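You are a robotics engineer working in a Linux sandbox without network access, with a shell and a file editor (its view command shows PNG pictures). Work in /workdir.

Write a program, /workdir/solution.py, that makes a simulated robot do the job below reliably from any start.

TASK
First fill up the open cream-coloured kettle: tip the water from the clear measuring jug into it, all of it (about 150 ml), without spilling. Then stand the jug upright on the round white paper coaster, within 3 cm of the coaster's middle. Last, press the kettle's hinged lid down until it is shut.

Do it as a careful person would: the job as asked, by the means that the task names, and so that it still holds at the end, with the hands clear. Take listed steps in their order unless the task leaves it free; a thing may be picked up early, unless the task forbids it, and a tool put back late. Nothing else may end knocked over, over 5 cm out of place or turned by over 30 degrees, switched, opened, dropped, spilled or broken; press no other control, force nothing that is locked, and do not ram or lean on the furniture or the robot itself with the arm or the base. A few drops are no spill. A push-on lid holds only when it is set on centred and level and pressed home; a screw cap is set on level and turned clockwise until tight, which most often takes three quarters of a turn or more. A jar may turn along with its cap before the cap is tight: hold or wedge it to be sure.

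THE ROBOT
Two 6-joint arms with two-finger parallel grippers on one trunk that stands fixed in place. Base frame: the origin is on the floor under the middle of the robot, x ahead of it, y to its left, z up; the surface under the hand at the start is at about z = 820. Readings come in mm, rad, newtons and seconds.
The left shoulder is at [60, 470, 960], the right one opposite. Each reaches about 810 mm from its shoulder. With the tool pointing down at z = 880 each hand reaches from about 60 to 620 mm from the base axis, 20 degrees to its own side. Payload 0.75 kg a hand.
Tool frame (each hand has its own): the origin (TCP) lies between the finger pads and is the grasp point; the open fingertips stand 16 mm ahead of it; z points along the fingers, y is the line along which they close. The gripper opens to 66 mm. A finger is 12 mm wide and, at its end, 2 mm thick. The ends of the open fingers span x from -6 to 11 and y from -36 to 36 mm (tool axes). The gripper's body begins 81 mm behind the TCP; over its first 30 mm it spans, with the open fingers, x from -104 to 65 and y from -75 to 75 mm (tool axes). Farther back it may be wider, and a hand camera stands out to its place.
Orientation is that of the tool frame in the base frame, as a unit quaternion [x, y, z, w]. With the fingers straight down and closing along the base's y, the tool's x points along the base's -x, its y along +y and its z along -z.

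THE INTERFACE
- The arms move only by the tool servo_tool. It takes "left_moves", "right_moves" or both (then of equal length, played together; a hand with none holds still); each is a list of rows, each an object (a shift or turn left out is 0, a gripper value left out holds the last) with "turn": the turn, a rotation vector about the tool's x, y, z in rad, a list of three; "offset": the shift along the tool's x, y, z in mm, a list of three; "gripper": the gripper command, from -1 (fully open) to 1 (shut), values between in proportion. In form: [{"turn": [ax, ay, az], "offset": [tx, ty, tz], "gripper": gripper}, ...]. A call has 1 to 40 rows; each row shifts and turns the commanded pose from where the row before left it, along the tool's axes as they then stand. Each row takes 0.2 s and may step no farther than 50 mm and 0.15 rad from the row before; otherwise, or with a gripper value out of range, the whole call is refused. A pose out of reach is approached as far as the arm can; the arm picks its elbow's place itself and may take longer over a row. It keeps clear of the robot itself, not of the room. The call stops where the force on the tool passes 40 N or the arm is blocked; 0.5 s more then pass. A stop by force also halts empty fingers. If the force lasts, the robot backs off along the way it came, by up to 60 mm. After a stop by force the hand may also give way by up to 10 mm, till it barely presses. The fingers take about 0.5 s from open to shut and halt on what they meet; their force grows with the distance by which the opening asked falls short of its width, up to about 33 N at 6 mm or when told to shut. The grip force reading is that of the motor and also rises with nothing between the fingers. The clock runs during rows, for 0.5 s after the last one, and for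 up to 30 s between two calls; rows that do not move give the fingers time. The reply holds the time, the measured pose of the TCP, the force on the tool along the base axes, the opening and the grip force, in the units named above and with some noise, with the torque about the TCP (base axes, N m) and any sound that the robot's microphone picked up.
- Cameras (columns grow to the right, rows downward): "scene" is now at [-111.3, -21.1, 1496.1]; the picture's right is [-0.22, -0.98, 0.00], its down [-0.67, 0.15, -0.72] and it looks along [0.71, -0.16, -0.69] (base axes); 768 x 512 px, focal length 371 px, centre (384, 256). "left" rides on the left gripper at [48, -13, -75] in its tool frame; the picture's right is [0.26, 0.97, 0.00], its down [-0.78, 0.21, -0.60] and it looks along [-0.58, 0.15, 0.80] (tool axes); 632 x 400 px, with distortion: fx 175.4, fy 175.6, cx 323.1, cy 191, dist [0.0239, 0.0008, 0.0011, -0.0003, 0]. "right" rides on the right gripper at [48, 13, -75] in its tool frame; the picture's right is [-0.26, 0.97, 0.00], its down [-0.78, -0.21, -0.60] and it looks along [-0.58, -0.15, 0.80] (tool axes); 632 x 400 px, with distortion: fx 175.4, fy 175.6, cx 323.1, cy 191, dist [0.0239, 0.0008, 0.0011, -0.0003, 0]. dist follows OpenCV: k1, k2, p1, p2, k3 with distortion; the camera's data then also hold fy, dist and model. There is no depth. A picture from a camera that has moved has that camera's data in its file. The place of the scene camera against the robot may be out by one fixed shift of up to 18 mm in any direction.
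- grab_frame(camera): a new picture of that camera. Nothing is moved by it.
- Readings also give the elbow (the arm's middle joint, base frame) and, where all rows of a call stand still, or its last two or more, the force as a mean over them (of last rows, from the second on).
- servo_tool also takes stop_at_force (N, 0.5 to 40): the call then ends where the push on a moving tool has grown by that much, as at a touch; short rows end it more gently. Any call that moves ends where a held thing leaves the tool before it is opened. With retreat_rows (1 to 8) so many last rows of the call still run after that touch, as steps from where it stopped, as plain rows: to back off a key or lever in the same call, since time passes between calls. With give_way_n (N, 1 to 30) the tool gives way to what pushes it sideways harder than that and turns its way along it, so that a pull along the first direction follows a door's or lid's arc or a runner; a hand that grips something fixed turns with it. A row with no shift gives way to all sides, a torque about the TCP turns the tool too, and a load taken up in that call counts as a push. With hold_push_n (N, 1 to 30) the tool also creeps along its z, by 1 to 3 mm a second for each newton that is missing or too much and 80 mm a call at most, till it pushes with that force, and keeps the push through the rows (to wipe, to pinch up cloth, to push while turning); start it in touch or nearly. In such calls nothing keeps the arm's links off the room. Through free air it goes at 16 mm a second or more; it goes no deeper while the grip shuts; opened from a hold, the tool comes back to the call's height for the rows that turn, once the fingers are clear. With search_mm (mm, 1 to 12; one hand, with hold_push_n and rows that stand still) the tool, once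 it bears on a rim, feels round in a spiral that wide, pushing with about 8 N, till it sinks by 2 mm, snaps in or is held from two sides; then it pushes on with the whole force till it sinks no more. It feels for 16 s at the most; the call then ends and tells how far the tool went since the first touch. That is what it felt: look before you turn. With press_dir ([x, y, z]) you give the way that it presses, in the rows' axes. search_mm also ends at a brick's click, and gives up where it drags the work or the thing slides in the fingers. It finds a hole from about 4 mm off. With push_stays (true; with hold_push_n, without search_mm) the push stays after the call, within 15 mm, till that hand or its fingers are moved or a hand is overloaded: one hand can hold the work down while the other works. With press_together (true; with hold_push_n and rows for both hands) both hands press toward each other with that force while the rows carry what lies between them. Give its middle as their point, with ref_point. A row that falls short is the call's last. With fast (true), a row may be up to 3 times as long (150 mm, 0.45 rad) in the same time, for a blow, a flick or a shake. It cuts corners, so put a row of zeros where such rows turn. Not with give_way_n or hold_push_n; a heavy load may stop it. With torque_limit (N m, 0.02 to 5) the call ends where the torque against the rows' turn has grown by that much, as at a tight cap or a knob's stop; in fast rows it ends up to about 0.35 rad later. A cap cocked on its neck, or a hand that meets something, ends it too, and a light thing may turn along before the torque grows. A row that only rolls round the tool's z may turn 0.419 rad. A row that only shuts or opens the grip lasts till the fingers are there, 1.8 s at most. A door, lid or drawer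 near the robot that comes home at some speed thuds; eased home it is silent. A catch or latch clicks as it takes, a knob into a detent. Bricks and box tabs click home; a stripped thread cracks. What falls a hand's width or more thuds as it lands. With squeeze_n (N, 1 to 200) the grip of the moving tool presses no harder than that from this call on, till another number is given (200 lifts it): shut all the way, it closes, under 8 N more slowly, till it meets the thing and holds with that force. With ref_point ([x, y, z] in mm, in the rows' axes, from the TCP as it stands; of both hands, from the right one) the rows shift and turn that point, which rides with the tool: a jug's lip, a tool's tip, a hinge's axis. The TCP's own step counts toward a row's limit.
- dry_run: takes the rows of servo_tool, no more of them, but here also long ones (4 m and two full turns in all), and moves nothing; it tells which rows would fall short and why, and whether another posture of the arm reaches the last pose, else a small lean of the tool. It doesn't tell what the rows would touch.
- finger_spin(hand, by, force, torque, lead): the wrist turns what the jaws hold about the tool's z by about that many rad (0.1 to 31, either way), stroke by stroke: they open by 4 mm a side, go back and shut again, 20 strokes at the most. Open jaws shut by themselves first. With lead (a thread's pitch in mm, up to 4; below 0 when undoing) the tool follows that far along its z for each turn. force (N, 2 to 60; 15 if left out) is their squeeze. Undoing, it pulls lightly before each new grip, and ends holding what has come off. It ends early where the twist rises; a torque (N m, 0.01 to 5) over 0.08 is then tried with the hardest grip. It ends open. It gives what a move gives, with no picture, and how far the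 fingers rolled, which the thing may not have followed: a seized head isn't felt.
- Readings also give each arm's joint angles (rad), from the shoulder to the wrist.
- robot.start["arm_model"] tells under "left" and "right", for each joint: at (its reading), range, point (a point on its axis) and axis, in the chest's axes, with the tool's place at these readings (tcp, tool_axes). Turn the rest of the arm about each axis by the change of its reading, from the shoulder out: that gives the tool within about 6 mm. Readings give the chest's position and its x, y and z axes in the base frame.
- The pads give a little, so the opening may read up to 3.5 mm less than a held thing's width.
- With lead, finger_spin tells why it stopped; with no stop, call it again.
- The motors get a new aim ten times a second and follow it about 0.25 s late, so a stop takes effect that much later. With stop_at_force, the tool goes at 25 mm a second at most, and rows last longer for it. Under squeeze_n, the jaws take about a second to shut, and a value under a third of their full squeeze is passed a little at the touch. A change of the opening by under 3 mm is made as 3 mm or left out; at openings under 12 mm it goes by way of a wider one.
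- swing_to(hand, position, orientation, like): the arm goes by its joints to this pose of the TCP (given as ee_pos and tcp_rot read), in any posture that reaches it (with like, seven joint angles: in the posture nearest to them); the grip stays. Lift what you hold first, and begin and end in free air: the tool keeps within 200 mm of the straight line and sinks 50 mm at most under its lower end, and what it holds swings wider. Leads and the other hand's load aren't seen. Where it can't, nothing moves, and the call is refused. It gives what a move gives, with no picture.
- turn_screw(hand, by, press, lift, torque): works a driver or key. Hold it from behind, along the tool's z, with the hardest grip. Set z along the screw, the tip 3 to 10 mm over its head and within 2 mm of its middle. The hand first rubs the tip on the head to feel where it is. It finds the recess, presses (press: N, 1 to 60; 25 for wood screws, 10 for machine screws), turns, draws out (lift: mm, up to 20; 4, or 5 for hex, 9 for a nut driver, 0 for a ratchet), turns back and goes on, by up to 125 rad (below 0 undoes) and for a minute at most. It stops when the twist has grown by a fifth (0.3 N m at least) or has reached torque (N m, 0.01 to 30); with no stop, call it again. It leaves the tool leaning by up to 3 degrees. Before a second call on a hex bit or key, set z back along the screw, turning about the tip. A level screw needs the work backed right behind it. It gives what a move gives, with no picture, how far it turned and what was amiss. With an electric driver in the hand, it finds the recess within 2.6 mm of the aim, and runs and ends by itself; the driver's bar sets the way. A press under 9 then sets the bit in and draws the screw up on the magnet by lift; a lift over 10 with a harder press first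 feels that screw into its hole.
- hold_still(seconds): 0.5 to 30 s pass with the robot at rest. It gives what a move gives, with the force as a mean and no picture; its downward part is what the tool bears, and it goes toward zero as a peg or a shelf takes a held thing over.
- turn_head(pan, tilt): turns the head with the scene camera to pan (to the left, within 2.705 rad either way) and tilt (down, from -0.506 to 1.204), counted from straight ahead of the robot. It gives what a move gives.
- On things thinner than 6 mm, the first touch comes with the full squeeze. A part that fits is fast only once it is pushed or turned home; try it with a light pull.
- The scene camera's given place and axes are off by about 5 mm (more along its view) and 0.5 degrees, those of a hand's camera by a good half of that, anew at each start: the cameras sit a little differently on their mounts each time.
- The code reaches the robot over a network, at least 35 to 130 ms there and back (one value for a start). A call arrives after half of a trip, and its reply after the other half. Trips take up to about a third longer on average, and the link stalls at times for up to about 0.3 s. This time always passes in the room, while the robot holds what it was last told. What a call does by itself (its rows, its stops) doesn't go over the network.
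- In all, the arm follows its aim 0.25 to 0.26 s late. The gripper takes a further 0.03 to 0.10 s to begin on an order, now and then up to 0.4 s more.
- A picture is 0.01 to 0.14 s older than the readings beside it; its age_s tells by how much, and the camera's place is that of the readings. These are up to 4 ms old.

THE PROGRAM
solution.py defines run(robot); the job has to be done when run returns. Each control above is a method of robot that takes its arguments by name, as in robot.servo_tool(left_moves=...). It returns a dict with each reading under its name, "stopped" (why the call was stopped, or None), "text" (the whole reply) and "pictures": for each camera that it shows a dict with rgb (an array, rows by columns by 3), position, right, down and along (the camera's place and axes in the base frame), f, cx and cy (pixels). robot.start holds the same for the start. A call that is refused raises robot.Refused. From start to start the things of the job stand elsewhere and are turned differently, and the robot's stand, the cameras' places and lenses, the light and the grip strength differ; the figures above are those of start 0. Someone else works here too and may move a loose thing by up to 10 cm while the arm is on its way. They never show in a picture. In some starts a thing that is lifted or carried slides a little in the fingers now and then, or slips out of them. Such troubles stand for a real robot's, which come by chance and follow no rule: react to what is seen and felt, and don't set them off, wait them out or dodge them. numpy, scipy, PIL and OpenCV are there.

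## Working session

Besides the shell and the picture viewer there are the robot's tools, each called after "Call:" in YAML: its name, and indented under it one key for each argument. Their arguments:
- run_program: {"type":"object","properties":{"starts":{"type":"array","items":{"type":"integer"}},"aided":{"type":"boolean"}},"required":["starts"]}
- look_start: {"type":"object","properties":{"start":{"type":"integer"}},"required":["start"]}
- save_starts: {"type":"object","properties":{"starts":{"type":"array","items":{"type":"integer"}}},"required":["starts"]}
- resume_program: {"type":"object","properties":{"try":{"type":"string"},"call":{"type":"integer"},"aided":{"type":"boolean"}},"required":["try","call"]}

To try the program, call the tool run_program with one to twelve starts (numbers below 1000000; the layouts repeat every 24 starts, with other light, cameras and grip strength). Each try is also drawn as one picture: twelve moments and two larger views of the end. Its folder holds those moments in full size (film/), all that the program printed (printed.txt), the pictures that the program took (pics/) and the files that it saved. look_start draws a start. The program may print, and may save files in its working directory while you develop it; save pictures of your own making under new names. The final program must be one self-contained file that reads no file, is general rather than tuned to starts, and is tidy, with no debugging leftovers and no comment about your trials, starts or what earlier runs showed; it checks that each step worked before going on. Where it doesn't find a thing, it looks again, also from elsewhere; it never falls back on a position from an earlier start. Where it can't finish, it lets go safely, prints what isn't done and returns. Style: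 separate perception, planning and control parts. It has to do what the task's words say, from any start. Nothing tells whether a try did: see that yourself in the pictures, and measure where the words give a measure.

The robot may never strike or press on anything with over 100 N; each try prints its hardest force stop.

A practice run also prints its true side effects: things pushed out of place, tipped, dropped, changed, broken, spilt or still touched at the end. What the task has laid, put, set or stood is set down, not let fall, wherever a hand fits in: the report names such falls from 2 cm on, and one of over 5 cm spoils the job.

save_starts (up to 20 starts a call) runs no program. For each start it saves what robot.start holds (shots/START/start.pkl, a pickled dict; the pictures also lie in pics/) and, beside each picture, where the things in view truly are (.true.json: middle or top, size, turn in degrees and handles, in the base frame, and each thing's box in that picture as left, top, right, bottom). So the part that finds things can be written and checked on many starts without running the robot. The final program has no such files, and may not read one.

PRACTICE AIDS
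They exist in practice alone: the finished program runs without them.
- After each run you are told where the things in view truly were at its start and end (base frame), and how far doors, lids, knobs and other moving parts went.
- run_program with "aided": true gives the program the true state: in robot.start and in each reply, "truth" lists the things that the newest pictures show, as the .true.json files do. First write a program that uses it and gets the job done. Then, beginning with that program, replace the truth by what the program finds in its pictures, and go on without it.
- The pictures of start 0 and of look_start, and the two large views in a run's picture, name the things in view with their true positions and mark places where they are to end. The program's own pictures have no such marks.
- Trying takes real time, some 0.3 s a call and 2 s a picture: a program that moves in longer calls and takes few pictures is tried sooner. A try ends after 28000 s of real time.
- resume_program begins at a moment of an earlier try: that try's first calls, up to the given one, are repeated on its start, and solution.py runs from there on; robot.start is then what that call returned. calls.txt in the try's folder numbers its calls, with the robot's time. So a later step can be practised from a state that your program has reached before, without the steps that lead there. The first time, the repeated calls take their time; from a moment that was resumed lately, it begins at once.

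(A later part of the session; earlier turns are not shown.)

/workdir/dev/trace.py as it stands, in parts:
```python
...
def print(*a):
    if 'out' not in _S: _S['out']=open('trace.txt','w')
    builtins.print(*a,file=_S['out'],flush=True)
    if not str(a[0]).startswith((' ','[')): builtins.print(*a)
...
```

View /workdir/m1.png

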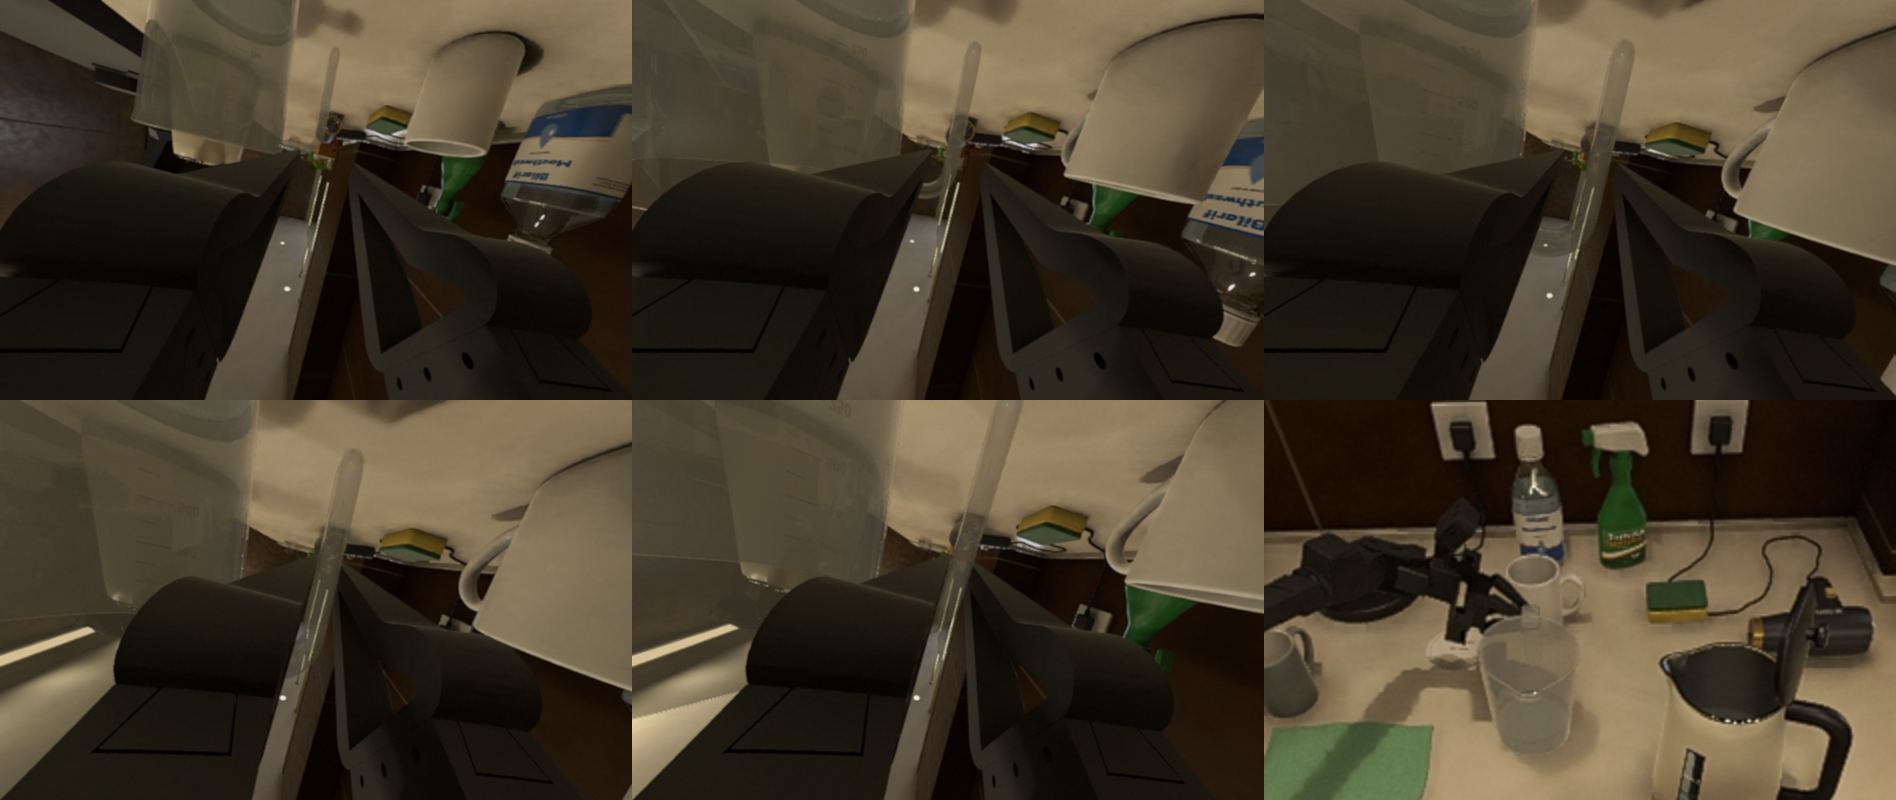

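```bash
cd /workdir && cat src/d_plan.py
```

```text
# ======================================================================================
# Planning: the arm
# ======================================================================================

HANDS = ("left", "right")
SHOULDER = {"left": np.array([60.0, 470.0, 960.0]), "right": np.array([60.0, -470.0, 960.0])}
UPPER_ARM, FOREARM, HAND, ELBOW_CRANK = 305.8, 300.0, 200.0, 0.196
JOINT_LOW = np.array([-3.05, -1.81, 0.03, -3.05, -1.83, -3.05])
JOINT_HIGH = np.array([3.05, 1.22, 3.10, 3.05, 2.19, 3.05])
LONGEST_SPAN = 597.0        # from shoulder to wrist; a straighter elbow may lock
WRIST_TO_TOOL = shift([HAND, 0, 0]) @ turn(1, np.pi / 2)

# Balls (x, y, z, radius) that cover the hand, in the tool frame, and points that cover the jug.
FINGER_BALLS = np.array([(0, side * y, z, r) for side in (-1, 1)
                         for y, z, r in ((19, 10, 7), (24, -15, 12), (30, -45, 20))], float)
BODY_BALLS = np.array([(x, y, -93, 17) for x in (-17, 17) for y in (-60, -30, 0, 30, 60)]
                      + [(-80, 0, -108, 30), (-48, 0, -115, 20), (50, 13, -85, 17), (50, -13, -85, 17),
                         (0, 0, -130, 38), (0, 0, -165, 38), (0, 0, -200, 42)], float)
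JUG_POINTS = np.concatenate([wall_points(JUG, np.arange(n) * 2 * np.pi / n, np.full(n, z))
                             for z, n in ((0, 10), (45, 10), (90, 10), (120, 12), (JUG.height, 20))])


def other(hand):
    return HANDS[hand == "left"]


def tool_pose(hand, q):
    """Forward kinematics; q is waist, shoulder, elbow, forearm roll, wrist pitch and tool roll."""
    waist, shoulder, elbow, roll, pitch, spin = np.moveaxis(q, -1, 0)
    return (shift(SHOULDER[hand]) @ turn(2, waist) @ turn(1, shoulder + ELBOW_CRANK - np.pi / 2)
            @ shift([UPPER_ARM, 0, 0]) @ turn(1, elbow - ELBOW_CRANK) @ shift([FOREARM, 0, 0])
            @ turn(0, roll) @ turn(1, pitch) @ turn(0, spin) @ WRIST_TO_TOOL)


def wrist_from_shoulder(hand, tool):
    return place(tool) - HAND * tool[..., :3, 2] - SHOULDER[hand]


def within_reach(hand, tools):
    """Tool poses, drawn toward the shoulder where they lie too far from it."""
    outward = wrist_from_shoulder(hand, tools)
    return shift(-unit(outward) * np.maximum(norm(outward) - LONGEST_SPAN, 0)[..., None]) @ tools


def posture(hand, tool):
    """Inverse kinematics, elbow up: the joint angles, the elbow's place and the shoulder-to-wrist span."""
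    v = wrist_from_shoulder(hand, tool)
    span = norm(v)
    bend = np.arccos(np.clip((span ** 2 - UPPER_ARM ** 2 - FOREARM ** 2) / (2 * UPPER_ARM * FOREARM), -1, 1))
    waist = np.arctan2(v[..., 1], v[..., 0])
    slope = (np.arctan2(np.hypot(v[..., 0], v[..., 1]), v[..., 2])
             - np.arctan2(FOREARM * np.sin(bend), UPPER_ARM + FOREARM * np.cos(bend)))
    m = turn(1, np.pi / 2 - slope - bend) @ turn(2, -waist) @ tool @ inverse(WRIST_TO_TOOL)
    q = np.stack([waist, slope - ELBOW_CRANK, bend + ELBOW_CRANK, np.arctan2(m[..., 1, 0], -m[..., 2, 0]),
                  np.arccos(np.clip(m[..., 0, 0], -1, 1)), np.arctan2(m[..., 0, 1], m[..., 0, 2])], -1)
    elbow = SHOULDER[hand] + UPPER_ARM * (np.sin(slope)[..., None] * toward(waist) + np.cos(slope)[..., None] * UP)
    return q, elbow, span


def about_shoulder(hand, tools, angles):
    """Tool poses after the shoulder has been lowered by these angles."""
    axes = toward(posture(hand, tools)[0][..., 0] + np.pi / 2) * np.asarray(angles)[..., None]
    return shift(SHOULDER[hand]) @ twist(np.concatenate([0 * axes, axes], -1)) @ shift(-SHOULDER[hand]) @ tools


def joint_room(hand, tool, loaded=False):
    """Room is a margin on a common scale: 1 and more is easy, below 0 is impossible.

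    With the wrist straight, or right over the shoulder, the arm could flip into another posture."""
    q, _, span = posture(hand, tool)
    to_limit = np.minimum(q - JOINT_LOW, JOINT_HIGH - q).min(-1)
    outreach = norm(wrist_from_shoulder(hand, tool)[..., :2])
    return np.minimum.reduce([(LONGEST_SPAN - span) / (45 if loaded else 22), (to_limit - 0.05) / 0.2,
                              (q[..., 4] - 0.2) / 0.25, (outreach - 70) / 45])


def gap_room(gap):
    return (gap - 3) / 22


def arm_balls(hand, tool):
    """Middles and radii of balls that cover the fingers, the hand and the forearm, in that order."""
    balls = np.concatenate([FINGER_BALLS, BODY_BALLS])
    wrist = SHOULDER[hand] + wrist_from_shoulder(hand, tool)
    share = np.array([0.15, 0.3, 0.45, 0.6, 0.8, 1.0])[:, None]
    forearm = wrist[..., None, :] + share * (posture(hand, tool)[1] - wrist)[..., None, :]
    return np.concatenate([apply(tool, balls[:, :3]), forearm], -2), np.r_[balls[:, 3], np.full(len(share), 42.0)]


def from_balls(points, middles, radii):
    gap = np.inf
    for middle, radius in zip(middles, radii):
        gap = np.minimum(gap, norm(points - middle) - radius)
    return gap


class Space:
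    """What one arm has to keep clear of: kettle, mugs, counter, trunk, and any poses of the jug and of the other arm."""

    def __init__(self, hand, world, jugs=(), other_tools=()):
        self.hand, self.world, self.jugs = hand, world, jugs
        self.kettle, self.opening, self.mugs = world.kettle, world.opening, world.mugs
        self.other_arms = [arm_balls(other(hand), tool) for tool in other_tools]

    def from_things(self, points):
        local = apply(inverse(self.kettle), points)
        gaps = [from_kettle_body(local), from_lid(local, self.opening)]
        gaps += [from_jug(apply(inverse(jug), points)) for jug in self.jugs]
        gaps += [from_wall(points - mug, MUG) for mug in self.mugs]
        gaps += [from_balls(points, middles[1::3], radii[1::3] + 45) for middles, radii in self.other_arms]
        return np.minimum.reduce(gaps)

    def room(self, tool, held=None, gripping=None, care=1.0):
        """Room at tool poses; held is the tool's pose in the jug it carries, gripping the jug it is taking.

        With more care, the same room takes wider gaps."""
        balls, radii = arm_balls(self.hand, tool)
        trunk = np.hypot(balls[..., 0] + 120, balls[..., 1]) - 90
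        gap = np.minimum.reduce([self.from_things(balls), balls[..., 2] - COUNTER - 8, trunk]) - radii
        if gripping is not None:
            n = len(FINGER_BALLS)
            to_jug = from_jug(apply(inverse(gripping), balls[..., n:, :])) - radii[n:] + 18
            gap[..., n:] = np.minimum(gap[..., n:], to_jug)
        gap = gap.min(-1)
        if held is not None:
            points = apply(tool @ inverse(held), JUG_POINTS)
            gap = np.minimum(gap, np.minimum(self.from_things(points), points[..., 2] - COUNTER).min(-1))
        return np.minimum(joint_room(self.hand, tool), gap_room(gap / care))

    def search_path(self, start, end, spread, to_tool, held=None, bounds=None):
        """Bend the straight way from start to end until it has room. Returns the tool's path and its least room."""
        rng = np.random.default_rng(0)
        middle = np.array([start + (end - start) / 3, start + (end - start) * 2 / 3])
        spread = np.array([spread, spread], float)
        best = middle
        for _ in range(6):
            controls = middle + spread * rng.normal(size=(70, 2, len(start))) * rng.uniform(0.2, 1.2, (70, 1, 1))
            controls[0] = best
            if bounds is not None:
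                controls = np.clip(controls, *bounds)
            paths = to_tool(bezier(start, controls, end))
            room = self.room(paths, held, care=1.6)
            strides = np.abs(np.diff(posture(self.hand, paths)[0], axis=1))
            smooth = (0.9 - strides.max(-1)) / 0.3
            room[:, 1:] = np.minimum(room[:, 1:], smooth)
            length = norm(np.diff(place(paths), axis=1)).sum(1) + 60 * strides.sum((1, 2))
            wanted = np.minimum(1.4, np.minimum(room[0, 0], room[0, -1]) + 4 * np.sin(np.linspace(0, np.pi, room.shape[1])))
            short = np.maximum(wanted - room, 0)
            order = np.argsort((short ** 2).sum(1) + 5 * short.max(1) + length / 400)
            best, middle = controls[order[0]], controls[order[:7]].mean(0)
            spread = 0.5 * spread + 0.6 * controls[order[:7]].std(0)
            if short[order[0]].max() < 0.15:
                break
        path = paths[order[0]]
        return path, min(self.room(path[2:-1], held).min(), smooth[order[0]].min())

    def free_path(self, start, end):
        """A way for the empty hand, planned in the joints."""
        a, b = posture(self.hand, start)[0], posture(self.hand, end)[0]
        return self.search_path(a, b, [0.3, 0.5, 0.4, 0.3, 0.4, 0.2], lambda q: tool_pose(self.hand, q))

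    def carry_path(self, held, start, end):
        """A way for the held jug between two of its poses that never tips it farther than it is at one of them."""
        pivot = shift(place(held))
        a, b = (np.r_[place(jug @ pivot), jug_angles(jug)] for jug in (start, end))
        bounds = (np.array([-np.inf, -np.inf, min(a[2], b[2]), -np.inf, -0.1, -0.35]),
                  np.array([np.inf, np.inf, np.inf, np.inf, max(a[4], b[4], 0.1), 0.35]))

        def to_tool(v):
            return shift(v[..., :3]) @ turn(2, v[..., 3]) @ turn(1, v[..., 4]) @ turn(0, v[..., 5]) @ inverse(pivot) @ held

        swing = wrap(b[3] - a[3])
        found = []
        for swing in [swing] + [swing - 2 * np.pi * np.sign(swing)] * int(abs(swing) > 2.3):
            b[3] = a[3] + swing
            found.append(self.search_path(a, b, [110, 110, 130, 0.4, 0.3, 0.12], to_tool, held, bounds))
        return max(found, key=lambda path_and_room: path_and_room[1])


def jug_angles(jug):
    """Heading, tip toward the spout and sideways roll; good for any tip."""
    side = jug[:3, 1]
    yaw, roll = np.arctan2(-side[0], side[1]), np.arcsin(side[2])
    rest = turn(2, -yaw) @ jug @ turn(0, -roll)
    tip = np.arctan2(rest[0, 2], rest[0, 0])
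    return yaw, tip, np.arctan2(*(turn(1, -tip) @ turn(2, -yaw) @ jug)[[2, 1], 1])


def bezier(start, controls, end, count=20):
    t = np.linspace(0, 1, count)[:, None]
    return ((1 - t) ** 3 * start + 3 * t * (1 - t) ** 2 * controls[:, None, 0]
            + 3 * t ** 2 * (1 - t) * controls[:, None, 1] + t ** 3 * end)


# ======================================================================================
# Planning: grips, pour and hand-overs
# ======================================================================================

Grip = namedtuple("Grip", "pose on_handle cost")       # pose: the tool in the jug's frame
Pour = namedtuple("Pour", "azimuth lip margin")        # lip: its place in the kettle's frame
Move = namedtuple("Move", "hand grip target")          # take the jug and stand it at target

APPROACH, LIFT = 65.0, 40.0
POUR_START, POUR_END = 45 * DEG, 103 * DEG
STREAM_SPEED, STREAM_RADIUS = 300.0, 8.0
HAND_OVER_COST, EXTRA_MOVE_COST, FAILURE_COST, HOPELESS = 0.15, 0.4, 0.15, -3.0

# The handle is taken from its side; with the hand rolled over, its camera shows less of the jug.
HANDLE_GRIPS = [Grip(shift([HANDLE_X, 0, 101 - dip / 6]) @ pointing(side * np.pi / 2, dip * DEG, roll)
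                     @ shift([0, 0, 5]), True, cost + roll / 20)
                for side in (-1, 1) for roll in (0, np.pi) for dip, cost in ((2, 0.1), (12, 0), (25, 0.05), (40, 0.25))]
RIM_GRIPS = [Grip(turn(2, at * DEG) @ shift([JUG.top - 2, 0, JUG.height - 14]) @ turn(1, 4 * DEG)
                  @ pointing(-np.pi / 2, (90 + slant) * DEG, roll), False, 0.5 + abs(slant) / 200)
             for at in (-130, -95, -60, 60, 95, 130) for slant in (-30, 0, 30) for roll in (0, np.pi)]


def grip_poses(grips):
    return np.array([grip.pose for grip in grips])


def set_down_lean(grip):
    """How to lean a jug that has turned in the fingers, so that the hand is level and clears the counter."""
    along = grip.pose[:3, 2]
    return twist(np.r_[0, 0, 0, unit(np.cross(UP, along)) * max(np.arcsin(along[2]), 0)])


def take_room(space, jugs, grips):
    """Room for taking (or leaving) standing jugs with each of the grips: jugs x grips."""
    jugs = jugs[..., None, None, :, :]
    tools = jugs @ grip_poses(grips)[:, None] @ shift(vec(0, 0, [0, -APPROACH / 2, -APPROACH]))
    lifted = shift(LIFT * UP) @ tools[..., 0, :, :]
    return np.minimum(space.room(tools, gripping=jugs).min(-1), joint_room(space.hand, lifted, loaded=True))


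def plan_stand_off(space, jug, grip):
    """A tool pose short of the grip, from which the hand's camera shows the whole jug."""
    back, up = np.array(list(itertools.product((125, 105, 85, APPROACH), (0, 30, 60)))).T
    tools = shift(up[:, None] * UP) @ jug @ grip.pose @ shift(vec(0, 0, -back))
    return tools[(np.minimum(space.room(tools), 1.2) + back / 150 - up / 300).argmax()]


def pour_poses(kettle, azimuth, lip, tips):
    """The jug's poses at these tips; its lip starts higher, so that its belly clears the kettle's rim."""
    rise = np.interp(tips, [45 * DEG, 62 * DEG, 80 * DEG], [30, 12, 0])
    rise = np.maximum(rise - np.maximum(lip[..., None, 2] - KETTLE.height - 40, 0), 0)
    lips = apply(kettle, lip[..., None, :] + rise[..., None] * UP)
    return shift(lips) @ turn(2, azimuth) @ turn(1, tips) @ shift(-JUG_LIP)


POUR_TIPS = np.array([POUR_START, 60 * DEG, 75 * DEG, 90 * DEG, POUR_END])


def pour_options(kettle):
    """For each direction, the place for the lip that leaves most margin to the lid and to the mouth's edge."""
    lips = np.array(list(itertools.product(np.arange(0, 41, 5.0), np.arange(-20, 21, 5.0),
                                           KETTLE.height + np.array([30, 42, 55, 70]))))
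    fall = lips[:, 2] - KETTLE.height
    options = []
    for relative in np.arange(80, 281, 10) * DEG:
        points = apply(pour_poses(np.eye(4), relative, lips, POUR_TIPS), JUG_POINTS)
        gap = np.minimum(from_kettle_body(points), from_lid(points)).min((-1, -2))
        landing = lips + STREAM_SPEED * np.sqrt(2 * (fall + 10) / 9810)[:, None] * toward(relative)
        inside = KETTLE_MOUTH - STREAM_RADIUS - np.maximum(norm(lips[:, :2]), norm(landing[:, :2]))
        margin = np.minimum(gap, inside) - 0.03 * fall
        best = margin.argmax()
        options.append(Pour(heading(kettle) + relative, lips[best], margin[best]))
    return options


def pour_worth(space, options, grips):
    """How good it is to pour with each grip in each of the ways: grips x options."""
    jugs = np.array([pour_poses(space.kettle, o.azimuth, o.lip, POUR_TIPS) for o in options])
    tools = jugs[None] @ grip_poses(grips)[:, None, None]
    strides = np.abs(np.diff(posture(space.hand, tools)[0], axis=2)).max((-1, -2))
    room = np.minimum(space.room(tools), joint_room(space.hand, tools, loaded=True)).min(-1)
    return joined(np.minimum(room, (1.2 - strides) / 0.4), np.array([(o.margin - 10) / 18 for o in options]))


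def way_to_pour(space, grip, jug, pour):
    start = pour_poses(space.kettle, pour.azimuth, pour.lip, POUR_TIPS)[0]
    return space.carry_path(grip.pose, jug, start)


def first_that_holds(ranked, true_worth, tries=8):
    """Check (hoped worth, choice) pairs, best first, until no unchecked one can beat the best checked."""
    best = (HOPELESS, None)
    for hoped, choice in sorted(ranked, key=lambda pair: -pair[0])[:tries]:
        if hoped < best[0] + 0.08:
            break
        best = max(best, (hoped + joined(true_worth(choice) + 0.2) - 1, choice), key=lambda pair: pair[0])
    return best


def joined(*rooms):
    """The worth of steps that all have to work: each tight one takes some off, an impossible one spoils it."""
    return 1 - sum(np.maximum(1 - r, 0) ** 2 + 10 * (r < 0) for r in rooms)


def costs(space, grips):
    """What each grip costs; more for each time that it has failed with this hand."""
    failed = [move.grip for move in space.world.failed_moves if move.hand == space.hand]
    return np.array([grip.cost + FAILURE_COST * sum(grip is failed_grip for failed_grip in failed) for grip in grips])


def standing_poses(world):
    """The jug on each free spot in every heading, where it is well clear of the kettle."""
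    yaws = np.arange(24) * 15 * DEG
    poses = standing(world.spots[:, None, 0], world.spots[:, None, 1], yaws[None, :], COUNTER).reshape(-1, 4, 4)
    points = np.concatenate([JUG_POINTS[::2], [(HANDLE_X, 0, 40), (HANDLE_X, 0, 130)]])
    return poses[from_kettle_body(apply(inverse(world.kettle) @ poses, points)).min(-1) > 25]


def move_effort(jug, targets):
    return norm(place(targets) - place(jug)) / 1500 + np.abs(wrap(heading(targets) - heading(jug))) / 25


def carry_room(space, grip, start, end):
    lift = shift(LIFT * UP)
    return space.carry_path(grip.pose, lift @ start, lift @ end)[1]


def best_move(spaces, jug, targets, worth_there):
    """The best Move of the standing jug to one of the targets; worth_there(hand, grips) is targets x grips."""
    grips, ranked = HANDLE_GRIPS + RIM_GRIPS, []
    for hand, space in spaces.items():
        here = take_room(space, jug, grips)
        usable = [grip for grip, room in zip(grips, here) if room > 0]
        if usable:
            worth = (worth_there(hand, usable) + joined(here[here > 0]) - 1 - costs(space, usable)
                     - move_effort(jug, targets)[:, None])
            ranked += [(worth[t, g], Move(hand, usable[g], targets[t]))
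                       for g in range(len(usable)) for t in np.argsort(-worth[:, g])[:2]]
    return first_that_holds(ranked, lambda move: carry_room(spaces[move.hand], move.grip, jug, move.target), 14)


def best_stopover(spaces, jug, targets, worth):
    """The best Move to one of these poses on the counter, from which the job goes on with the given worth."""
    keep = np.argsort(move_effort(jug, targets) - worth)[:50]
    targets, worth = targets[keep], worth[keep] - EXTRA_MOVE_COST
    return best_move(spaces, jug, targets, lambda hand, grips:
                     worth[:, None] + joined(take_room(spaces[hand], targets, grips)) - 1)


def plan_pour(world):
    """A Move without target, to pour with; or one that brings the jug to where it can be poured from; or None."""
    jug, spaces = world.jug, {hand: Space(hand, world) for hand in HANDS}
    options = pour_options(world.kettle)
    pouring, ranked = {}, []
    for hand, cost in zip(HANDS, (0, HAND_OVER_COST)):
        cost += EXTRA_MOVE_COST * world.failed_pours.count(hand)
        pouring[hand] = pour_worth(spaces[hand], options, HANDLE_GRIPS) - costs(spaces[hand], HANDLE_GRIPS)[:, None] - cost
        worth = pouring[hand] + joined(take_room(spaces[hand], jug, HANDLE_GRIPS))[:, None] - 1
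        ranked += [(worth[g, o], (hand, HANDLE_GRIPS[g], options[o]))
                   for g in range(len(HANDLE_GRIPS)) for o in np.argsort(-worth[g])[:2]]
    direct, choice = first_that_holds(ranked, lambda c: way_to_pour(spaces[c[0]], c[1], shift(LIFT * UP) @ jug, c[2])[1])
    if direct < 1 - EXTRA_MOVE_COST - HAND_OVER_COST - 0.15:
        targets = standing_poses(world)
        worth = np.full(len(targets), -np.inf)
        for hand in HANDS:
            by_grip = pouring[hand].max(1)
            good = np.argsort(-by_grip)[:6]
            there = joined(take_room(spaces[hand], targets, [HANDLE_GRIPS[i] for i in good])) - 1
            worth = np.maximum(worth, (there + by_grip[good]).max(1))
        staged, move = best_stopover(spaces, jug, targets, worth)
        if staged > direct:
            return move
    return choice and Move(choice[0], choice[1], None)


def choose_pour(space, grip, jug):
    """The best way to pour from the jug in the hand, or None."""
    options = pour_options(space.kettle)
    worth = pour_worth(space, options, [grip])[0]
    return first_that_holds(list(zip(worth, options)), lambda pour: way_to_pour(space, grip, jug, pour)[1])[1]


def on_coaster(world):
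    return world.coaster @ turn(2, np.arange(36) * 10 * DEG)


def coaster_worth(space, grips):
    """For each heading on the coaster and each grip; the hand had better stay on the robot's side of it."""
    targets = on_coaster(space.world)
    ahead = place(targets[:, None] @ grip_poses(grips) @ shift([0, 0, -100]))[..., 0] - place(space.world.coaster)[0]
    return joined(take_room(space, targets, grips)) - np.maximum(ahead + 90, 0) / 150


def plan_onto_coaster(space, grip, jug):
    """The pose on the coaster for the jug in this hand, or None if the hand does not get there with ease."""
    if space.world.coaster is None:
        return None
    lean = set_down_lean(grip)
    targets = on_coaster(space.world) @ lean
    worth = coaster_worth(space, [grip._replace(pose=lean @ grip.pose)])[:, 0] - move_effort(jug, targets) / 3
    worth, target = first_that_holds(list(zip(worth, targets)), lambda target: carry_room(space, grip, jug, target))
    return target if worth > 0 else None


def plan_hand_over(space, grip, jug):
    """A pose on the counter for the jug in this hand, if possible one from which the other hand can go on; or None."""
    world = space.world
    helper = Space(other(space.hand), world)
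    targets, lean = standing_poses(world), set_down_lean(grip)
    worth = joined(take_room(space, targets @ lean, [grip])[:, 0]) - norm(place(targets) - world.spots[0]) / 1500
    keep = np.argsort(-worth)[:120]
    targets, worth = targets[keep], worth[keep] - move_effort(jug, targets[keep]) / 3
    grips = HANDLE_GRIPS + RIM_GRIPS[::3]
    onward = 1 if world.coaster is None else coaster_worth(helper, grips).max(0)
    worth += np.maximum((joined(take_room(helper, targets, grips)) + onward - costs(helper, grips)).max(1) - 2, -1.5)
    ranked = list(zip(worth - worth.max(), targets @ lean))
    return first_that_holds(ranked, lambda target: carry_room(space, grip, jug, target), 20)[1]


def plan_to_coaster(world):
    """A Move that stands the jug on the coaster, or else one that brings it within the other hand's reach; or None."""
    if world.coaster is None:
        return None
    spaces = {hand: Space(hand, world) for hand in HANDS}
    move = best_move(spaces, world.jug, on_coaster(world), lambda hand, grips: coaster_worth(spaces[hand], grips))[1]
    if move is None:
        targets = standing_poses(world)
        worth = np.max([(joined(take_room(space, targets, HANDLE_GRIPS)) - 1
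                         + coaster_worth(space, HANDLE_GRIPS).max(0)).max(1) for space in spaces.values()], 0)
        move = best_stopover(spaces, world.jug, targets, worth)[1]
    return move


# ======================================================================================
# Planning: the lid and places to look from
# ======================================================================================

FINGERTIP = 16.0
PUSH_RADIUS, PUSH_SIDE, LID_TOP, LID_HOVER = 80.0, 30.0, 8.0, 45.0
PUSH_ANGLES = np.array([108, 95, 82, 70, 55, 40, 25, 12, 0]) * DEG
PUSH_DIPS = (25, 35, 45, 55, 65, 78)        # of the fingers, in degrees; the flat ones are for a kettle that stands far off


def lid_push_poses(kettle, orientation, side, openings):
    """Tool poses with the shut fingers' tips on the lid, beside its knob, at these openings of the lid."""
    tips = place(kettle @ lid_frame(openings) @ shift([PUSH_RADIUS, side * PUSH_SIDE, LID_TOP]))
    return shift(tips) @ orientation @ shift([0, 0, -FINGERTIP])


def plan_lid(world, tools):
    """A hand and its tool's poses for pushing the lid shut, or None."""
    kettle = world.kettle
    angles = itertools.product(np.arange(-180, 180, 15), PUSH_DIPS, (0, 90, 180, -90))
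    azimuth, dip, roll = np.array(list(angles)).T * DEG
    orientations = pointing(azimuth, dip, roll)
    count, ranked = len(FINGER_BALLS), []
    for hand, side in itertools.product(HANDS, (-1, 1)):
        poses = lid_push_poses(kettle, orientations[:, None], side, PUSH_ANGLES)
        balls, radii = arm_balls(hand, poses)
        local = apply(inverse(kettle), balls)
        gap = from_kettle_body(local[..., count:, :]) - radii[count:]
        for i, angle in enumerate(PUSH_ANGLES):
            gap[:, i] = np.minimum(gap[:, i], from_lid(local[:, i, count:], min(angle, LID_OPEN)) - radii[count:])
        shaft = apply(inverse(kettle) @ poses[:, 0], vec(0, 0, [10, -15, -40]))
        shaft_gap = (from_lid(shaft) - [6, 10, 18]).min(-1)
        room = np.minimum(joint_room(hand, poses), gap_room(gap.min(-1))).min(-1)
        hover_room = joint_room(hand, shift(LID_HOVER * UP) @ poses[:, 0], loaded=True)
        worth = (joined(room - 0.3, gap_room(shaft_gap) + 0.2, hover_room)
                 - np.cos(dip) / 2 - np.maximum(45 * DEG - dip, 0) - np.abs(roll) / 30)
        for tried_hand, tried_poses in world.tried_pushes:
            worth -= FAILURE_COST * (tried_hand == hand) * np.maximum(1 + poses[:, 0, :3, 2] @ tried_poses[0, :3, 2], 0)
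        ranked += [(worth[i], (hand, poses[i])) for i in np.argsort(-worth)[:4]]

    def way_room(choice):
        hand, poses = choice
        space = Space(hand, world, [world.jug], [tools[other(hand)]])
        return space.free_path(tools[hand], shift(LID_HOVER * UP) @ poses[0])[1]

    return first_that_holds(ranked, way_room)[1]


HAND_CAMERA = np.array([48.0, 0.0, -75.0])
KETTLE_POINTS = np.concatenate([wall_points(KETTLE, ROUND[:-1:6], np.full(10, z)) for z in (10, 100, KETTLE.height)])


def plan_vantage(space, tool, field, points, liking):
    """A pose for the empty hand whose camera shows the points, or None; liking(tools, sights) adds to their worth."""
    middle = (points.min(0) + points.max(0)) / 2
    azimuth, dip, distance = np.array(list(itertools.product(np.arange(24) * 15 * DEG, (0.2, 0.5, 0.8, 1.1), (270, 350)))).T
    roll, nod = np.array(list(itertools.product(np.arange(-3, 5) * 45 * DEG, (0.14, 0.35, 0.55)))).T
    sights = pointing(azimuth, dip)[:, :3, 2]
    eyes = middle - distance[:, None] * sights
    tools = shift(eyes)[:, None] @ pointing(azimuth[:, None], dip[:, None], roll) @ turn(1, nod) @ shift(-HAND_CAMERA)
    rays = points[:, None] + np.arange(30, 210, 18.0)[:, None] * unit(eyes[:, None] - points)[:, :, None]
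    gap = from_lid(apply(inverse(space.kettle), rays), space.opening)
    for middles, radii in space.other_arms:
        gap = np.minimum(gap, from_balls(rays, middles, radii))
    shown = (field(tools, points) & (gap.min(-1) > 8)[:, None]).mean(-1)
    balls, radii = arm_balls(space.hand, tools)
    over_clutter = gap_room((balls[..., 2] - radii).min(-1) - COUNTER - 75)
    worth = (joined(space.room(tools) - 0.5, over_clutter) + 3 * (shown - 1) + liking(tools, sights[:, None])
             - (distance[:, None] - 270) / 800).ravel()
    ranked = [(worth[i] - worth.max(), tools.reshape(-1, 4, 4)[i]) for i in np.argsort(-worth)[:12]]
    return first_that_holds(ranked, lambda goal: space.free_path(tool, goal)[1], 12)[1]


def plan_pour_vantage(space, tool, field, jug, scene_eye):
    """A vantage on kettle and jug across the scene camera's line of sight, and out of its way."""
    def liking(tools, sights):
        in_the_way = from_segment(arm_balls(space.hand, tools)[0], scene_eye, mouth).min(-1)
        return norm(np.cross(sights, unit(mouth - scene_eye))) - np.maximum(1 - in_the_way / 160, 0)

    mouth = place(space.kettle) + KETTLE.height * UP
    points = np.concatenate([apply(space.kettle, KETTLE_POINTS), apply(jug, JUG_POINTS[::2])])
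    return plan_vantage(space, tool, field, points, liking)


def plan_vantage_behind(space, tool, field, thing, scene_eye):
    """A vantage, from as high up as may be, on a thing and on the counter that it hides from the scene camera."""
    away = unit((place(thing) - scene_eye) * [1, 1, 0])
    points = np.concatenate([apply(thing, JUG_POINTS[::6]), place(thing) + 150 * away + square(50, 50)])
    return plan_vantage(space, tool, field, points, lambda _, sights: -sights[..., 2] + (sights @ away < 0.3))


def plan_lid_vantage(space, tool, field, push):
    """A vantage on the kettle in much the posture of the push, so that the arm is off in much the same way."""
    def liking(tools, _):
        return -norm((posture(space.hand, tools)[0] - posture(space.hand, push)[0]) * [1, 1, 1, 0.7, 0.7, 0.4])

    return plan_vantage(space, tool, field, apply(space.kettle, KETTLE_POINTS), liking)
```

```bash
cd /workdir && cat > solution.py <<'EOF'
def run(robot):
    print([l for l in robot.start["text"].split("\n") if l.startswith(("left_", "clock", "stopped"))])
EOF
```

```text
(no output)
```

Call:
resume_program:
  try: "030_start350"
  call: 40

```text
start 350: the program ran to its end; ended at 66 s after 0 calls; force stops 0; side effects: jug is still touched; picture: runs/031_start350/film.png
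truly, at the start (base frame, mm): measuring jug middle [519.0, 83.0, 892.0], turned -90.0 degrees; kettle middle [355.0, -161.0, 918.0], turned -115.0 degrees; right coaster top [664.0, 221.0, 820.0], turned -77.0 degrees; kettle lid middle [346.0, -181.0, 1076.0], turned to 81.8 degrees (shut 0.0, open 82.0); cleaning cloth middle [397.0, 348.0, 823.0], its own corners [[287.0, 463.0, 823.0], [281.0, 245.0, 823.0], [501.0, 238.0, 823.0], [507.0, 456.0, 823.0]], 100% lying open; mirror cloth middle [397.0, 608.0, 823.0], its own corners [[287.0, 723.0, 823.0], [280.0, 506.0, 823.0], [500.0, 498.0, 823.0], [507.0, 715.0, 823.0]], 100% lying open; mug middle [580.0, 440.0, 867.0], turned -20.0 degrees
truly, at the end (base frame, mm): measuring jug middle [495.0, 96.0, 892.0], turned -2.0 degrees; kettle middle [355.0, -161.0, 918.0], turned -115.0 degrees; kettle lid middle [346.0, -181.0, 1076.0], turned to 81.8 degrees (shut 0.0, open 82.0); mug middle [720.0, 82.0, 867.0], turned -90.0 degrees; paper coaster middle [664.0, 221.0, 820.0], turned -98.0 degrees; sponge middle [739.0, -119.0, 838.0]; mouthwash bottle middle [890.0, 100.0, 926.0], turned -85.0 degrees; cleaning cloth middle [397.0, 348.0, 823.0], its own corners [[287.0, 463.0, 823.0], [281.0, 245.0, 823.0], [501.0, 238.0, 823.0], [507.0, 456.0, 823.0]], 100% lying open; small spray bottle trigger middle [872.0, 0.0, 1000.0], turned to -0.0 degrees (shut 0.0, open 20.0); lid middle [890.0, 100.0, 1021.0], turned -85.0 degrees; small spray bottle middle [880.0, -30.0, 932.0], turned -75.0 degrees; mug middle [580.0, 440.0, 867.0], turned -20.0 degrees; top linen drawer middle [462.0, 340.0, 642.0], slid to 0.0 (shut 0.0, open 360.0); kettle base cord middle [934.0, 234.0, 863.0]; kettle base middle [820.0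, 388.0, 831.0], turned -90.0 degrees; kettle base plug middle [968.0, 210.0, 1000.0], turned -90.0 degrees
truly, parts that move: kettle lid turns from 0 (shut) to 82 (open) degrees: 81.8 at the start, 81.8 to 81.8 on the way, 81.8 at the end; small spray bottle trigger turns from 0 (shut) to 20 (open) degrees: -0 at the start, -0 to -0 on the way, -0 at the end; top linen drawer slides from 0 (shut) to 360 (open) mm: 0 at the start, 0 to 0 on the way, 0 at the end; kettle switch turns from 0 (shut) to 14 (open) degrees: 0 at the start, 0 to 0 on the way, 0 at the end
['clock: 66.1', 'left_ee_pos: [573.8, 101.4, 914.7]', 'left_tcp_rot: [0.598, 0.599, -0.38, 0.373]', 'left_contact_force: [-13.6, 5.6, 3.9]', 'left_mean force: [-15.96, 7.23, 3.27]', 'left_torque: [0.08, 0.2, 0.05]', 'left_grip_width: 9.7', 'left_finger_force: 33.4', 'left_joint angles: [0.351, 0.873, 0.0, 1.059, 1.23, 1.121, -1.765]', 'left_elbow: [312.1, 378.0, 1107.0]']
```

Call:
resume_program:
  try: "030_start350"
  call: 43

```text
start 350: the program ran to its end; ended at 71 s after 0 calls; force stops 0; side effects: jug is still touched; picture: runs/032_start350/film.png
truly, at the start (base frame, mm): measuring jug middle [519.0, 83.0, 892.0], turned -90.0 degrees; kettle middle [355.0, -161.0, 918.0], turned -115.0 degrees; right coaster top [664.0, 221.0, 820.0], turned -77.0 degrees; kettle lid middle [346.0, -181.0, 1076.0], turned to 81.8 degrees (shut 0.0, open 82.0); cleaning cloth middle [397.0, 348.0, 823.0], its own corners [[287.0, 463.0, 823.0], [281.0, 245.0, 823.0], [501.0, 238.0, 823.0], [507.0, 456.0, 823.0]], 100% lying open; mirror cloth middle [397.0, 608.0, 823.0], its own corners [[287.0, 723.0, 823.0], [280.0, 506.0, 823.0], [500.0, 498.0, 823.0], [507.0,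 715.0, 823.0]], 100% lying open; mug middle [580.0, 440.0, 867.0], turned -20.0 degrees
truly, at the end (base frame, mm): measuring jug middle [496.0, 96.0, 892.0], turned -2.0 degrees; kettle middle [355.0, -161.0, 918.0], turned -115.0 degrees; kettle lid middle [346.0, -181.0, 1076.0], turned to 81.8 degrees (shut 0.0, open 82.0); mug middle [720.0, 82.0, 867.0], turned -90.0 degrees; paper coaster middle [664.0, 221.0, 820.0], turned -98.0 degrees; sponge middle [739.0, -119.0, 838.0]; mouthwash bottle middle [890.0, 100.0, 926.0], turned -85.0 degrees; cleaning cloth middle [397.0, 348.0, 823.0], its own corners [[287.0, 463.0, 823.0], [281.0, 245.0, 823.0], [501.0, 238.0, 823.0], [507.0, 456.0, 823.0]], 100% lying open; small spray bottle trigger middle [872.0, 0.0, 1000.0], turned to -0.0 degrees (shut 0.0, open 20.0); lid middle [890.0, 100.0, 1021.0], turned -85.0 degrees; small spray bottle middle [880.0, -30.0, 932.0], turned -75.0 degrees; mug middle [580.0, 440.0, 867.0], turned -20.0 degrees; top linen drawer middle [462.0, 340.0, 642.0], slid to 0.0 (shut 0.0, open 360.0); kettle base cord middle [934.0, 234.0, 863.0]; kettle base middle [820.0, 388.0, 831.0], turned -90.0 degrees; kettle switch middle [257.0, -142.0, 842.0], turned to 0.0 degrees (shut 0.0, open 14.0)
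truly, parts that move: kettle lid turns from 0 (shut) to 82 (open) degrees: 81.8 at the start, 81.8 to 81.8 on the way, 81.8 at the end; small spray bottle trigger turns from 0 (shut) to 20 (open) degrees: -0 at the start, -0 to -0 on the way, -0 at the end; top linen drawer slides from 0 (shut) to 360 (open) mm: 0 at the start, 0 to 0 on the way, 0 at the end; kettle switch turns from 0 (shut) to 14 (open) degrees: 0 at the start, 0 to 0 on the way, 0 at the end
['clock: 71.0', 'left_ee_pos: [574.2, 97.6, 910.8]', 'left_tcp_rot: [0.6, 0.599, -0.378, 0.373]', 'left_contact_force: [-14.8, 5.5, 3.5]', 'left_mean force: [-17.04, 7.39, 3.02]', 'left_torque: [0.05, 0.08, 0.14]', 'left_grip_width: 9.5', 'left_finger_force: 33.4', 'left_joint angles: [0.358, 0.885, 0.0, 1.047, 1.23, 1.112, -1.766]', 'left_elbow: [313.1, 376.0, 1104.0]']
```

Call:
resume_program:
  try: "030_start350"
  call: 46

```text
start 350: the program ran to its end; ended at 76 s after 0 calls; force stops 0; side effects: jug is still touched; picture: runs/033_start350/film.png
truly, at the start (base frame, mm): measuring jug middle [519.0, 83.0, 892.0], turned -90.0 degrees; kettle middle [355.0, -161.0, 918.0], turned -115.0 degrees; right coaster top [664.0, 221.0, 820.0], turned -77.0 degrees; kettle lid middle [346.0, -181.0, 1076.0], turned to 81.8 degrees (shut 0.0, open 82.0); cleaning cloth middle [397.0, 348.0, 823.0], its own corners [[287.0, 463.0, 823.0], [281.0, 245.0, 823.0], [501.0, 238.0, 823.0], [507.0, 456.0, 823.0]], 100% lying open; mirror cloth middle [397.0, 608.0, 823.0], its own corners [[287.0, 723.0, 823.0], [280.0, 506.0, 823.0], [500.0, 498.0, 823.0], [507.0, 715.0, 823.0]], 100% lying open; mug middle [580.0, 440.0, 867.0], turned -20.0 degrees
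truly, at the end (base frame, mm): measuring jug middle [496.0, 96.0, 892.0], turned -2.0 degrees; kettle middle [355.0, -161.0, 918.0], turned -115.0 degrees; kettle lid middle [346.0, -181.0, 1076.0], turned to 81.8 degrees (shut 0.0, open 82.0); mug middle [720.0, 82.0, 867.0], turned -90.0 degrees; paper coaster middle [664.0, 221.0, 820.0], turned -98.0 degrees; sponge middle [739.0, -119.0, 838.0]; mouthwash bottle middle [890.0, 100.0, 926.0], turned -85.0 degrees; cleaning cloth middle [397.0, 348.0, 823.0], its own corners [[287.0, 463.0, 823.0], [281.0, 245.0, 823.0], [501.0, 238.0, 823.0], [507.0, 456.0, 823.0]], 100% lying open; small spray bottle trigger middle [872.0, 0.0, 1000.0], turned to -0.0 degrees (shut 0.0, open 20.0); small spray bottle middle [880.0, -30.0, 932.0], turned -75.0 degrees; lid middle [890.0, 100.0, 1021.0], turned -85.0 degrees; mug middle [580.0, 440.0, 867.0], turned -20.0 degrees; top linen drawer middle [462.0, 340.0, 642.0], slid to 0.0 (shut 0.0, open 360.0); kettle base cord middle [934.0, 234.0, 863.0]; kettle base middle [820.0, 388.0, 831.0], turned -90.0 degrees; kettle switch middle [257.0, -142.0, 842.0], turned to 0.0 degrees (shut 0.0, open 14.0)
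truly, parts that move: kettle lid turns from 0 (shut) to 82 (open) degrees: 81.8 at the start, 81.8 to 81.8 on the way, 81.8 at the end; small spray bottle trigger turns from 0 (shut) to 20 (open) degrees: -0 at the start, -0 to -0 on the way, -0 at the end; top linen drawer slides from 0 (shut) to 360 (open) mm: 0 at the start, 0 to 0 on the way, 0 at the end; kettle switch turns from 0 (shut) to 14 (open) degrees: 0 at the start, 0 to 0 on the way, 0 at the end
['clock: 75.9', 'left_ee_pos: [574.4, 93.2, 906.2]', 'left_tcp_rot: [0.599, 0.601, -0.377, 0.372]', 'left_contact_force: [-20.2, 8.0, 3.3]', 'left_mean force: [-20.53, 9.08, 2.92]', 'left_torque: [-0.11, 0.04, 0.03]', 'left_grip_width: 9.4', 'left_finger_force: 33.4', 'left_joint angles: [0.365, 0.897, 0.0, 1.037, 1.229, 1.103, -1.761]', 'left_elbow: [314.1, 373.0, 1101.0]']
```

Call:
resume_program:
  try: "030_start350"
  call: 48

```text
start 350: the program ran to its end; ended at 78 s after 0 calls; force stops 0; side effects: jug is still touched; picture: runs/034_start350/film.png
truly, at the start (base frame, mm): measuring jug middle [519.0, 83.0, 892.0], turned -90.0 degrees; kettle middle [355.0, -161.0, 918.0], turned -115.0 degrees; right coaster top [664.0, 221.0, 820.0], turned -77.0 degrees; kettle lid middle [346.0, -181.0, 1076.0], turned to 81.8 degrees (shut 0.0, open 82.0); cleaning cloth middle [397.0, 348.0, 823.0], its own corners [[287.0, 463.0, 823.0], [281.0, 245.0, 823.0], [501.0, 238.0, 823.0], [507.0, 456.0, 823.0]], 100% lying open; mirror cloth middle [397.0, 608.0, 823.0], its own corners [[287.0, 723.0, 823.0], [280.0, 506.0, 823.0], [500.0, 498.0, 823.0], [507.0, 715.0, 823.0]], 100% lying open; mug middle [580.0, 440.0, 867.0], turned -20.0 degrees
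truly, at the end (base frame, mm): measuring jug middle [496.0, 90.0, 913.0], turned 2.0 degrees; kettle middle [355.0, -161.0, 918.0], turned -115.0 degrees; right coaster top [664.0, 221.0, 820.0], turned -77.0 degrees; kettle lid middle [346.0, -181.0, 1076.0], turned to 81.8 degrees (shut 0.0, open 82.0); mug middle [720.0, 82.0, 867.0], turned -90.0 degrees; paper coaster middle [664.0, 221.0, 820.0], turned -98.0 degrees; sponge middle [739.0, -119.0, 838.0]; mouthwash bottle middle [890.0, 100.0, 926.0], turned -85.0 degrees; small spray bottle trigger middle [872.0, 0.0, 1000.0], turned to -0.0 degrees (shut 0.0, open 20.0); lid middle [890.0, 100.0, 1021.0], turned -85.0 degrees; cleaning cloth middle [397.0, 348.0, 823.0], its own corners [[287.0, 463.0, 823.0], [281.0, 245.0, 823.0], [501.0, 238.0, 823.0], [507.0, 456.0, 823.0]], 100% lying open; small spray bottle middle [880.0, -30.0, 932.0], turned -75.0 degrees; mug middle [580.0, 440.0, 867.0], turned -20.0 degrees; kettle base cord middle [934.0, 234.0, 863.0]; kettle base middle [820.0, 388.0, 831.0], turned -90.0 degrees; top linen drawer middle [462.0, 340.0, 642.0], slid to 0.0 (shut 0.0, open 360.0)
truly, parts that move: kettle lid turns from 0 (shut) to 82 (open) degrees: 81.8 at the start, 81.8 to 81.8 on the way, 81.8 at the end; small spray bottle trigger turns from 0 (shut) to 20 (open) degrees: -0 at the start, -0 to -0 on the way, -0 at the end; top linen drawer slides from 0 (shut) to 360 (open) mm: 0 at the start, 0 to 0 on the way, 0 at the end; kettle switch turns from 0 (shut) to 14 (open) degrees: 0 at the start, 0 to 0 on the way, 0 at the end
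['clock: 78.0', 'left_ee_pos: [573.3, 93.2, 934.7]', 'left_tcp_rot: [0.603, 0.601, -0.374, 0.367]', 'left_contact_force: [1.7, -1.7, -11.8]', 'left_torque: [-0.08, -0.42, 0.4]', 'left_grip_width: 9.4', 'left_finger_force: 33.2', 'left_joint angles: [0.368, 0.853, 0.0, 1.014, 1.183, 1.126, -1.686]', 'left_elbow: [307.8, 375.1, 1112.1]']
```

Call:
resume_program:
  try: "030_start350"
  call: 51

```text
start 350: the program ran to its end; ended at 85 s after 0 calls; force stops 0; side effects: jug is still touched; picture: runs/035_start350/film.png
truly, at the start (base frame, mm): measuring jug middle [519.0, 83.0, 892.0], turned -90.0 degrees; kettle middle [355.0, -161.0, 918.0], turned -115.0 degrees; right coaster top [664.0, 221.0, 820.0], turned -77.0 degrees; kettle lid middle [346.0, -181.0, 1076.0], turned to 81.8 degrees (shut 0.0, open 82.0); cleaning cloth middle [397.0, 348.0, 823.0], its own corners [[287.0, 463.0, 823.0], [281.0, 245.0, 823.0], [501.0, 238.0, 823.0], [507.0, 456.0, 823.0]], 100% lying open; mirror cloth middle [397.0, 608.0, 823.0], its own corners [[287.0, 723.0, 823.0], [280.0, 506.0, 823.0], [500.0, 498.0, 823.0], [507.0, 715.0, 823.0]], 100% lying open; mug middle [580.0, 440.0, 867.0], turned -20.0 degrees
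truly, at the end (base frame, mm): measuring jug middle [488.0, 3.0, 1113.0], turned 33.0 degrees; kettle middle [355.0, -161.0, 918.0], turned -115.0 degrees; right coaster top [664.0, 221.0, 820.0], turned -77.0 degrees; kettle lid middle [346.0, -181.0, 1076.0], turned to 81.8 degrees (shut 0.0, open 82.0); mug middle [720.0, 82.0, 867.0], turned -90.0 degrees; lid middle [890.0, 100.0, 1021.0], turned -85.0 degrees; paper coaster middle [664.0, 221.0, 820.0], turned -98.0 degrees; sponge middle [739.0, -119.0, 838.0]; small spray bottle middle [880.0, -30.0, 932.0], turned -75.0 degrees; mouthwash bottle middle [890.0, 100.0, 926.0], turned -85.0 degrees
truly, parts that move: kettle lid turns from 0 (shut) to 82 (open) degrees: 81.8 at the start, 81.8 to 81.8 on the way, 81.8 at the end; small spray bottle trigger turns from 0 (shut) to 20 (open) degrees: -0 at the start, -0 to -0 on the way, -0 at the end; top linen drawer slides from 0 (shut) to 360 (open) mm: 0 at the start, 0 to 0 on the way, 0 at the end; kettle switch turns from 0 (shut) to 14 (open) degrees: 0 at the start, 0 to 0 on the way, 0 at the end
['clock: 85.0', 'left_ee_pos: [538.5, 35.7, 1165.8]', 'left_tcp_rot: [0.514, 0.683, -0.075, 0.514]', 'left_contact_force: [-15.0, 13.7, -10.0]', 'left_torque: [0.26, 0.13, -0.08]', 'left_grip_width: 9.4', 'left_finger_force: 33.2', 'left_joint angles: [0.717, 0.403, 0.0, 1.016, 0.11, 0.634, -0.623]', 'left_elbow: [189.8, 357.1, 1213.1]']
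```

Call:
resume_program:
  try: "030_start350"
  call: 52

```text
start 350: the program ran to its end; ended at 88 s after 0 calls; force stops 0; side effects: jug tipped; spilled 146 ml or g; spilled 7 ml, which were soaked up; jug was dropped, not set down; something was spilt; picture: runs/036_start350/film.png
truly, at the start (base frame, mm): measuring jug middle [519.0, 83.0, 892.0], turned -90.0 degrees; kettle middle [355.0, -161.0, 918.0], turned -115.0 degrees; right coaster top [664.0, 221.0, 820.0], turned -77.0 degrees; kettle lid middle [346.0, -181.0, 1076.0], turned to 81.8 degrees (shut 0.0, open 82.0); cleaning cloth middle [397.0, 348.0, 823.0], its own corners [[287.0, 463.0, 823.0], [281.0, 245.0, 823.0], [501.0, 238.0, 823.0], [507.0, 456.0, 823.0]], 100% lying open; mirror cloth middle [397.0, 608.0, 823.0], its own corners [[287.0, 723.0, 823.0], [280.0, 506.0, 823.0], [500.0, 498.0, 823.0], [507.0, 715.0, 823.0]], 100% lying open; mug middle [580.0, 440.0, 867.0], turned -20.0 degrees
truly, at the end (base frame, mm): measuring jug middle [587.0, -47.0, 895.0], turned -22.0 degrees; kettle middle [354.0, -162.0, 918.0], turned -115.0 degrees; right coaster top [664.0, 221.0, 820.0], turned -77.0 degrees; kettle lid middle [345.0, -181.0, 1076.0], turned to 81.7 degrees (shut 0.0, open 82.0); mug middle [720.0, 82.0, 867.0], turned -90.0 degrees; small spray bottle trigger middle [872.0, 0.0, 1000.0], turned to -0.0 degrees (shut 0.0, open 20.0); lid middle [890.0, 100.0, 1021.0], turned -85.0 degrees; paper coaster middle [664.0, 221.0, 820.0], turned -98.0 degrees; sponge middle [739.0, -119.0, 838.0]; small spray bottle middle [880.0, -30.0, 932.0], turned -75.0 degrees; mouthwash bottle middle [890.0, 100.0, 926.0], turned -85.0 degrees
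truly, parts that move: kettle lid turns from 0 (shut) to 82 (open) degrees: 81.8 at the start, 81.7 to 81.8 on the way, 81.7 at the end; small spray bottle trigger turns from 0 (shut) to 20 (open) degrees: -0 at the start, -0 to -0 on the way, -0 at the end
['clock: 87.9', 'left_ee_pos: [539.0, 37.2, 1162.1]', 'left_tcp_rot: [0.524, 0.679, -0.068, 0.509]', 'left_contact_force: [0.4, -1.0, 0.8]', 'left_mean force: [1.06, -0.77, 0.38]', 'left_torque: [0.33, 0.1, -0.01]', 'left_grip_width: 30.4', 'left_finger_force: 0.1', 'left_joint angles: [0.716, 0.407, 0.0, 1.018, 0.106, 0.644, -0.648]', 'left_elbow: [191.1, 357.0, 1212.0]']
```

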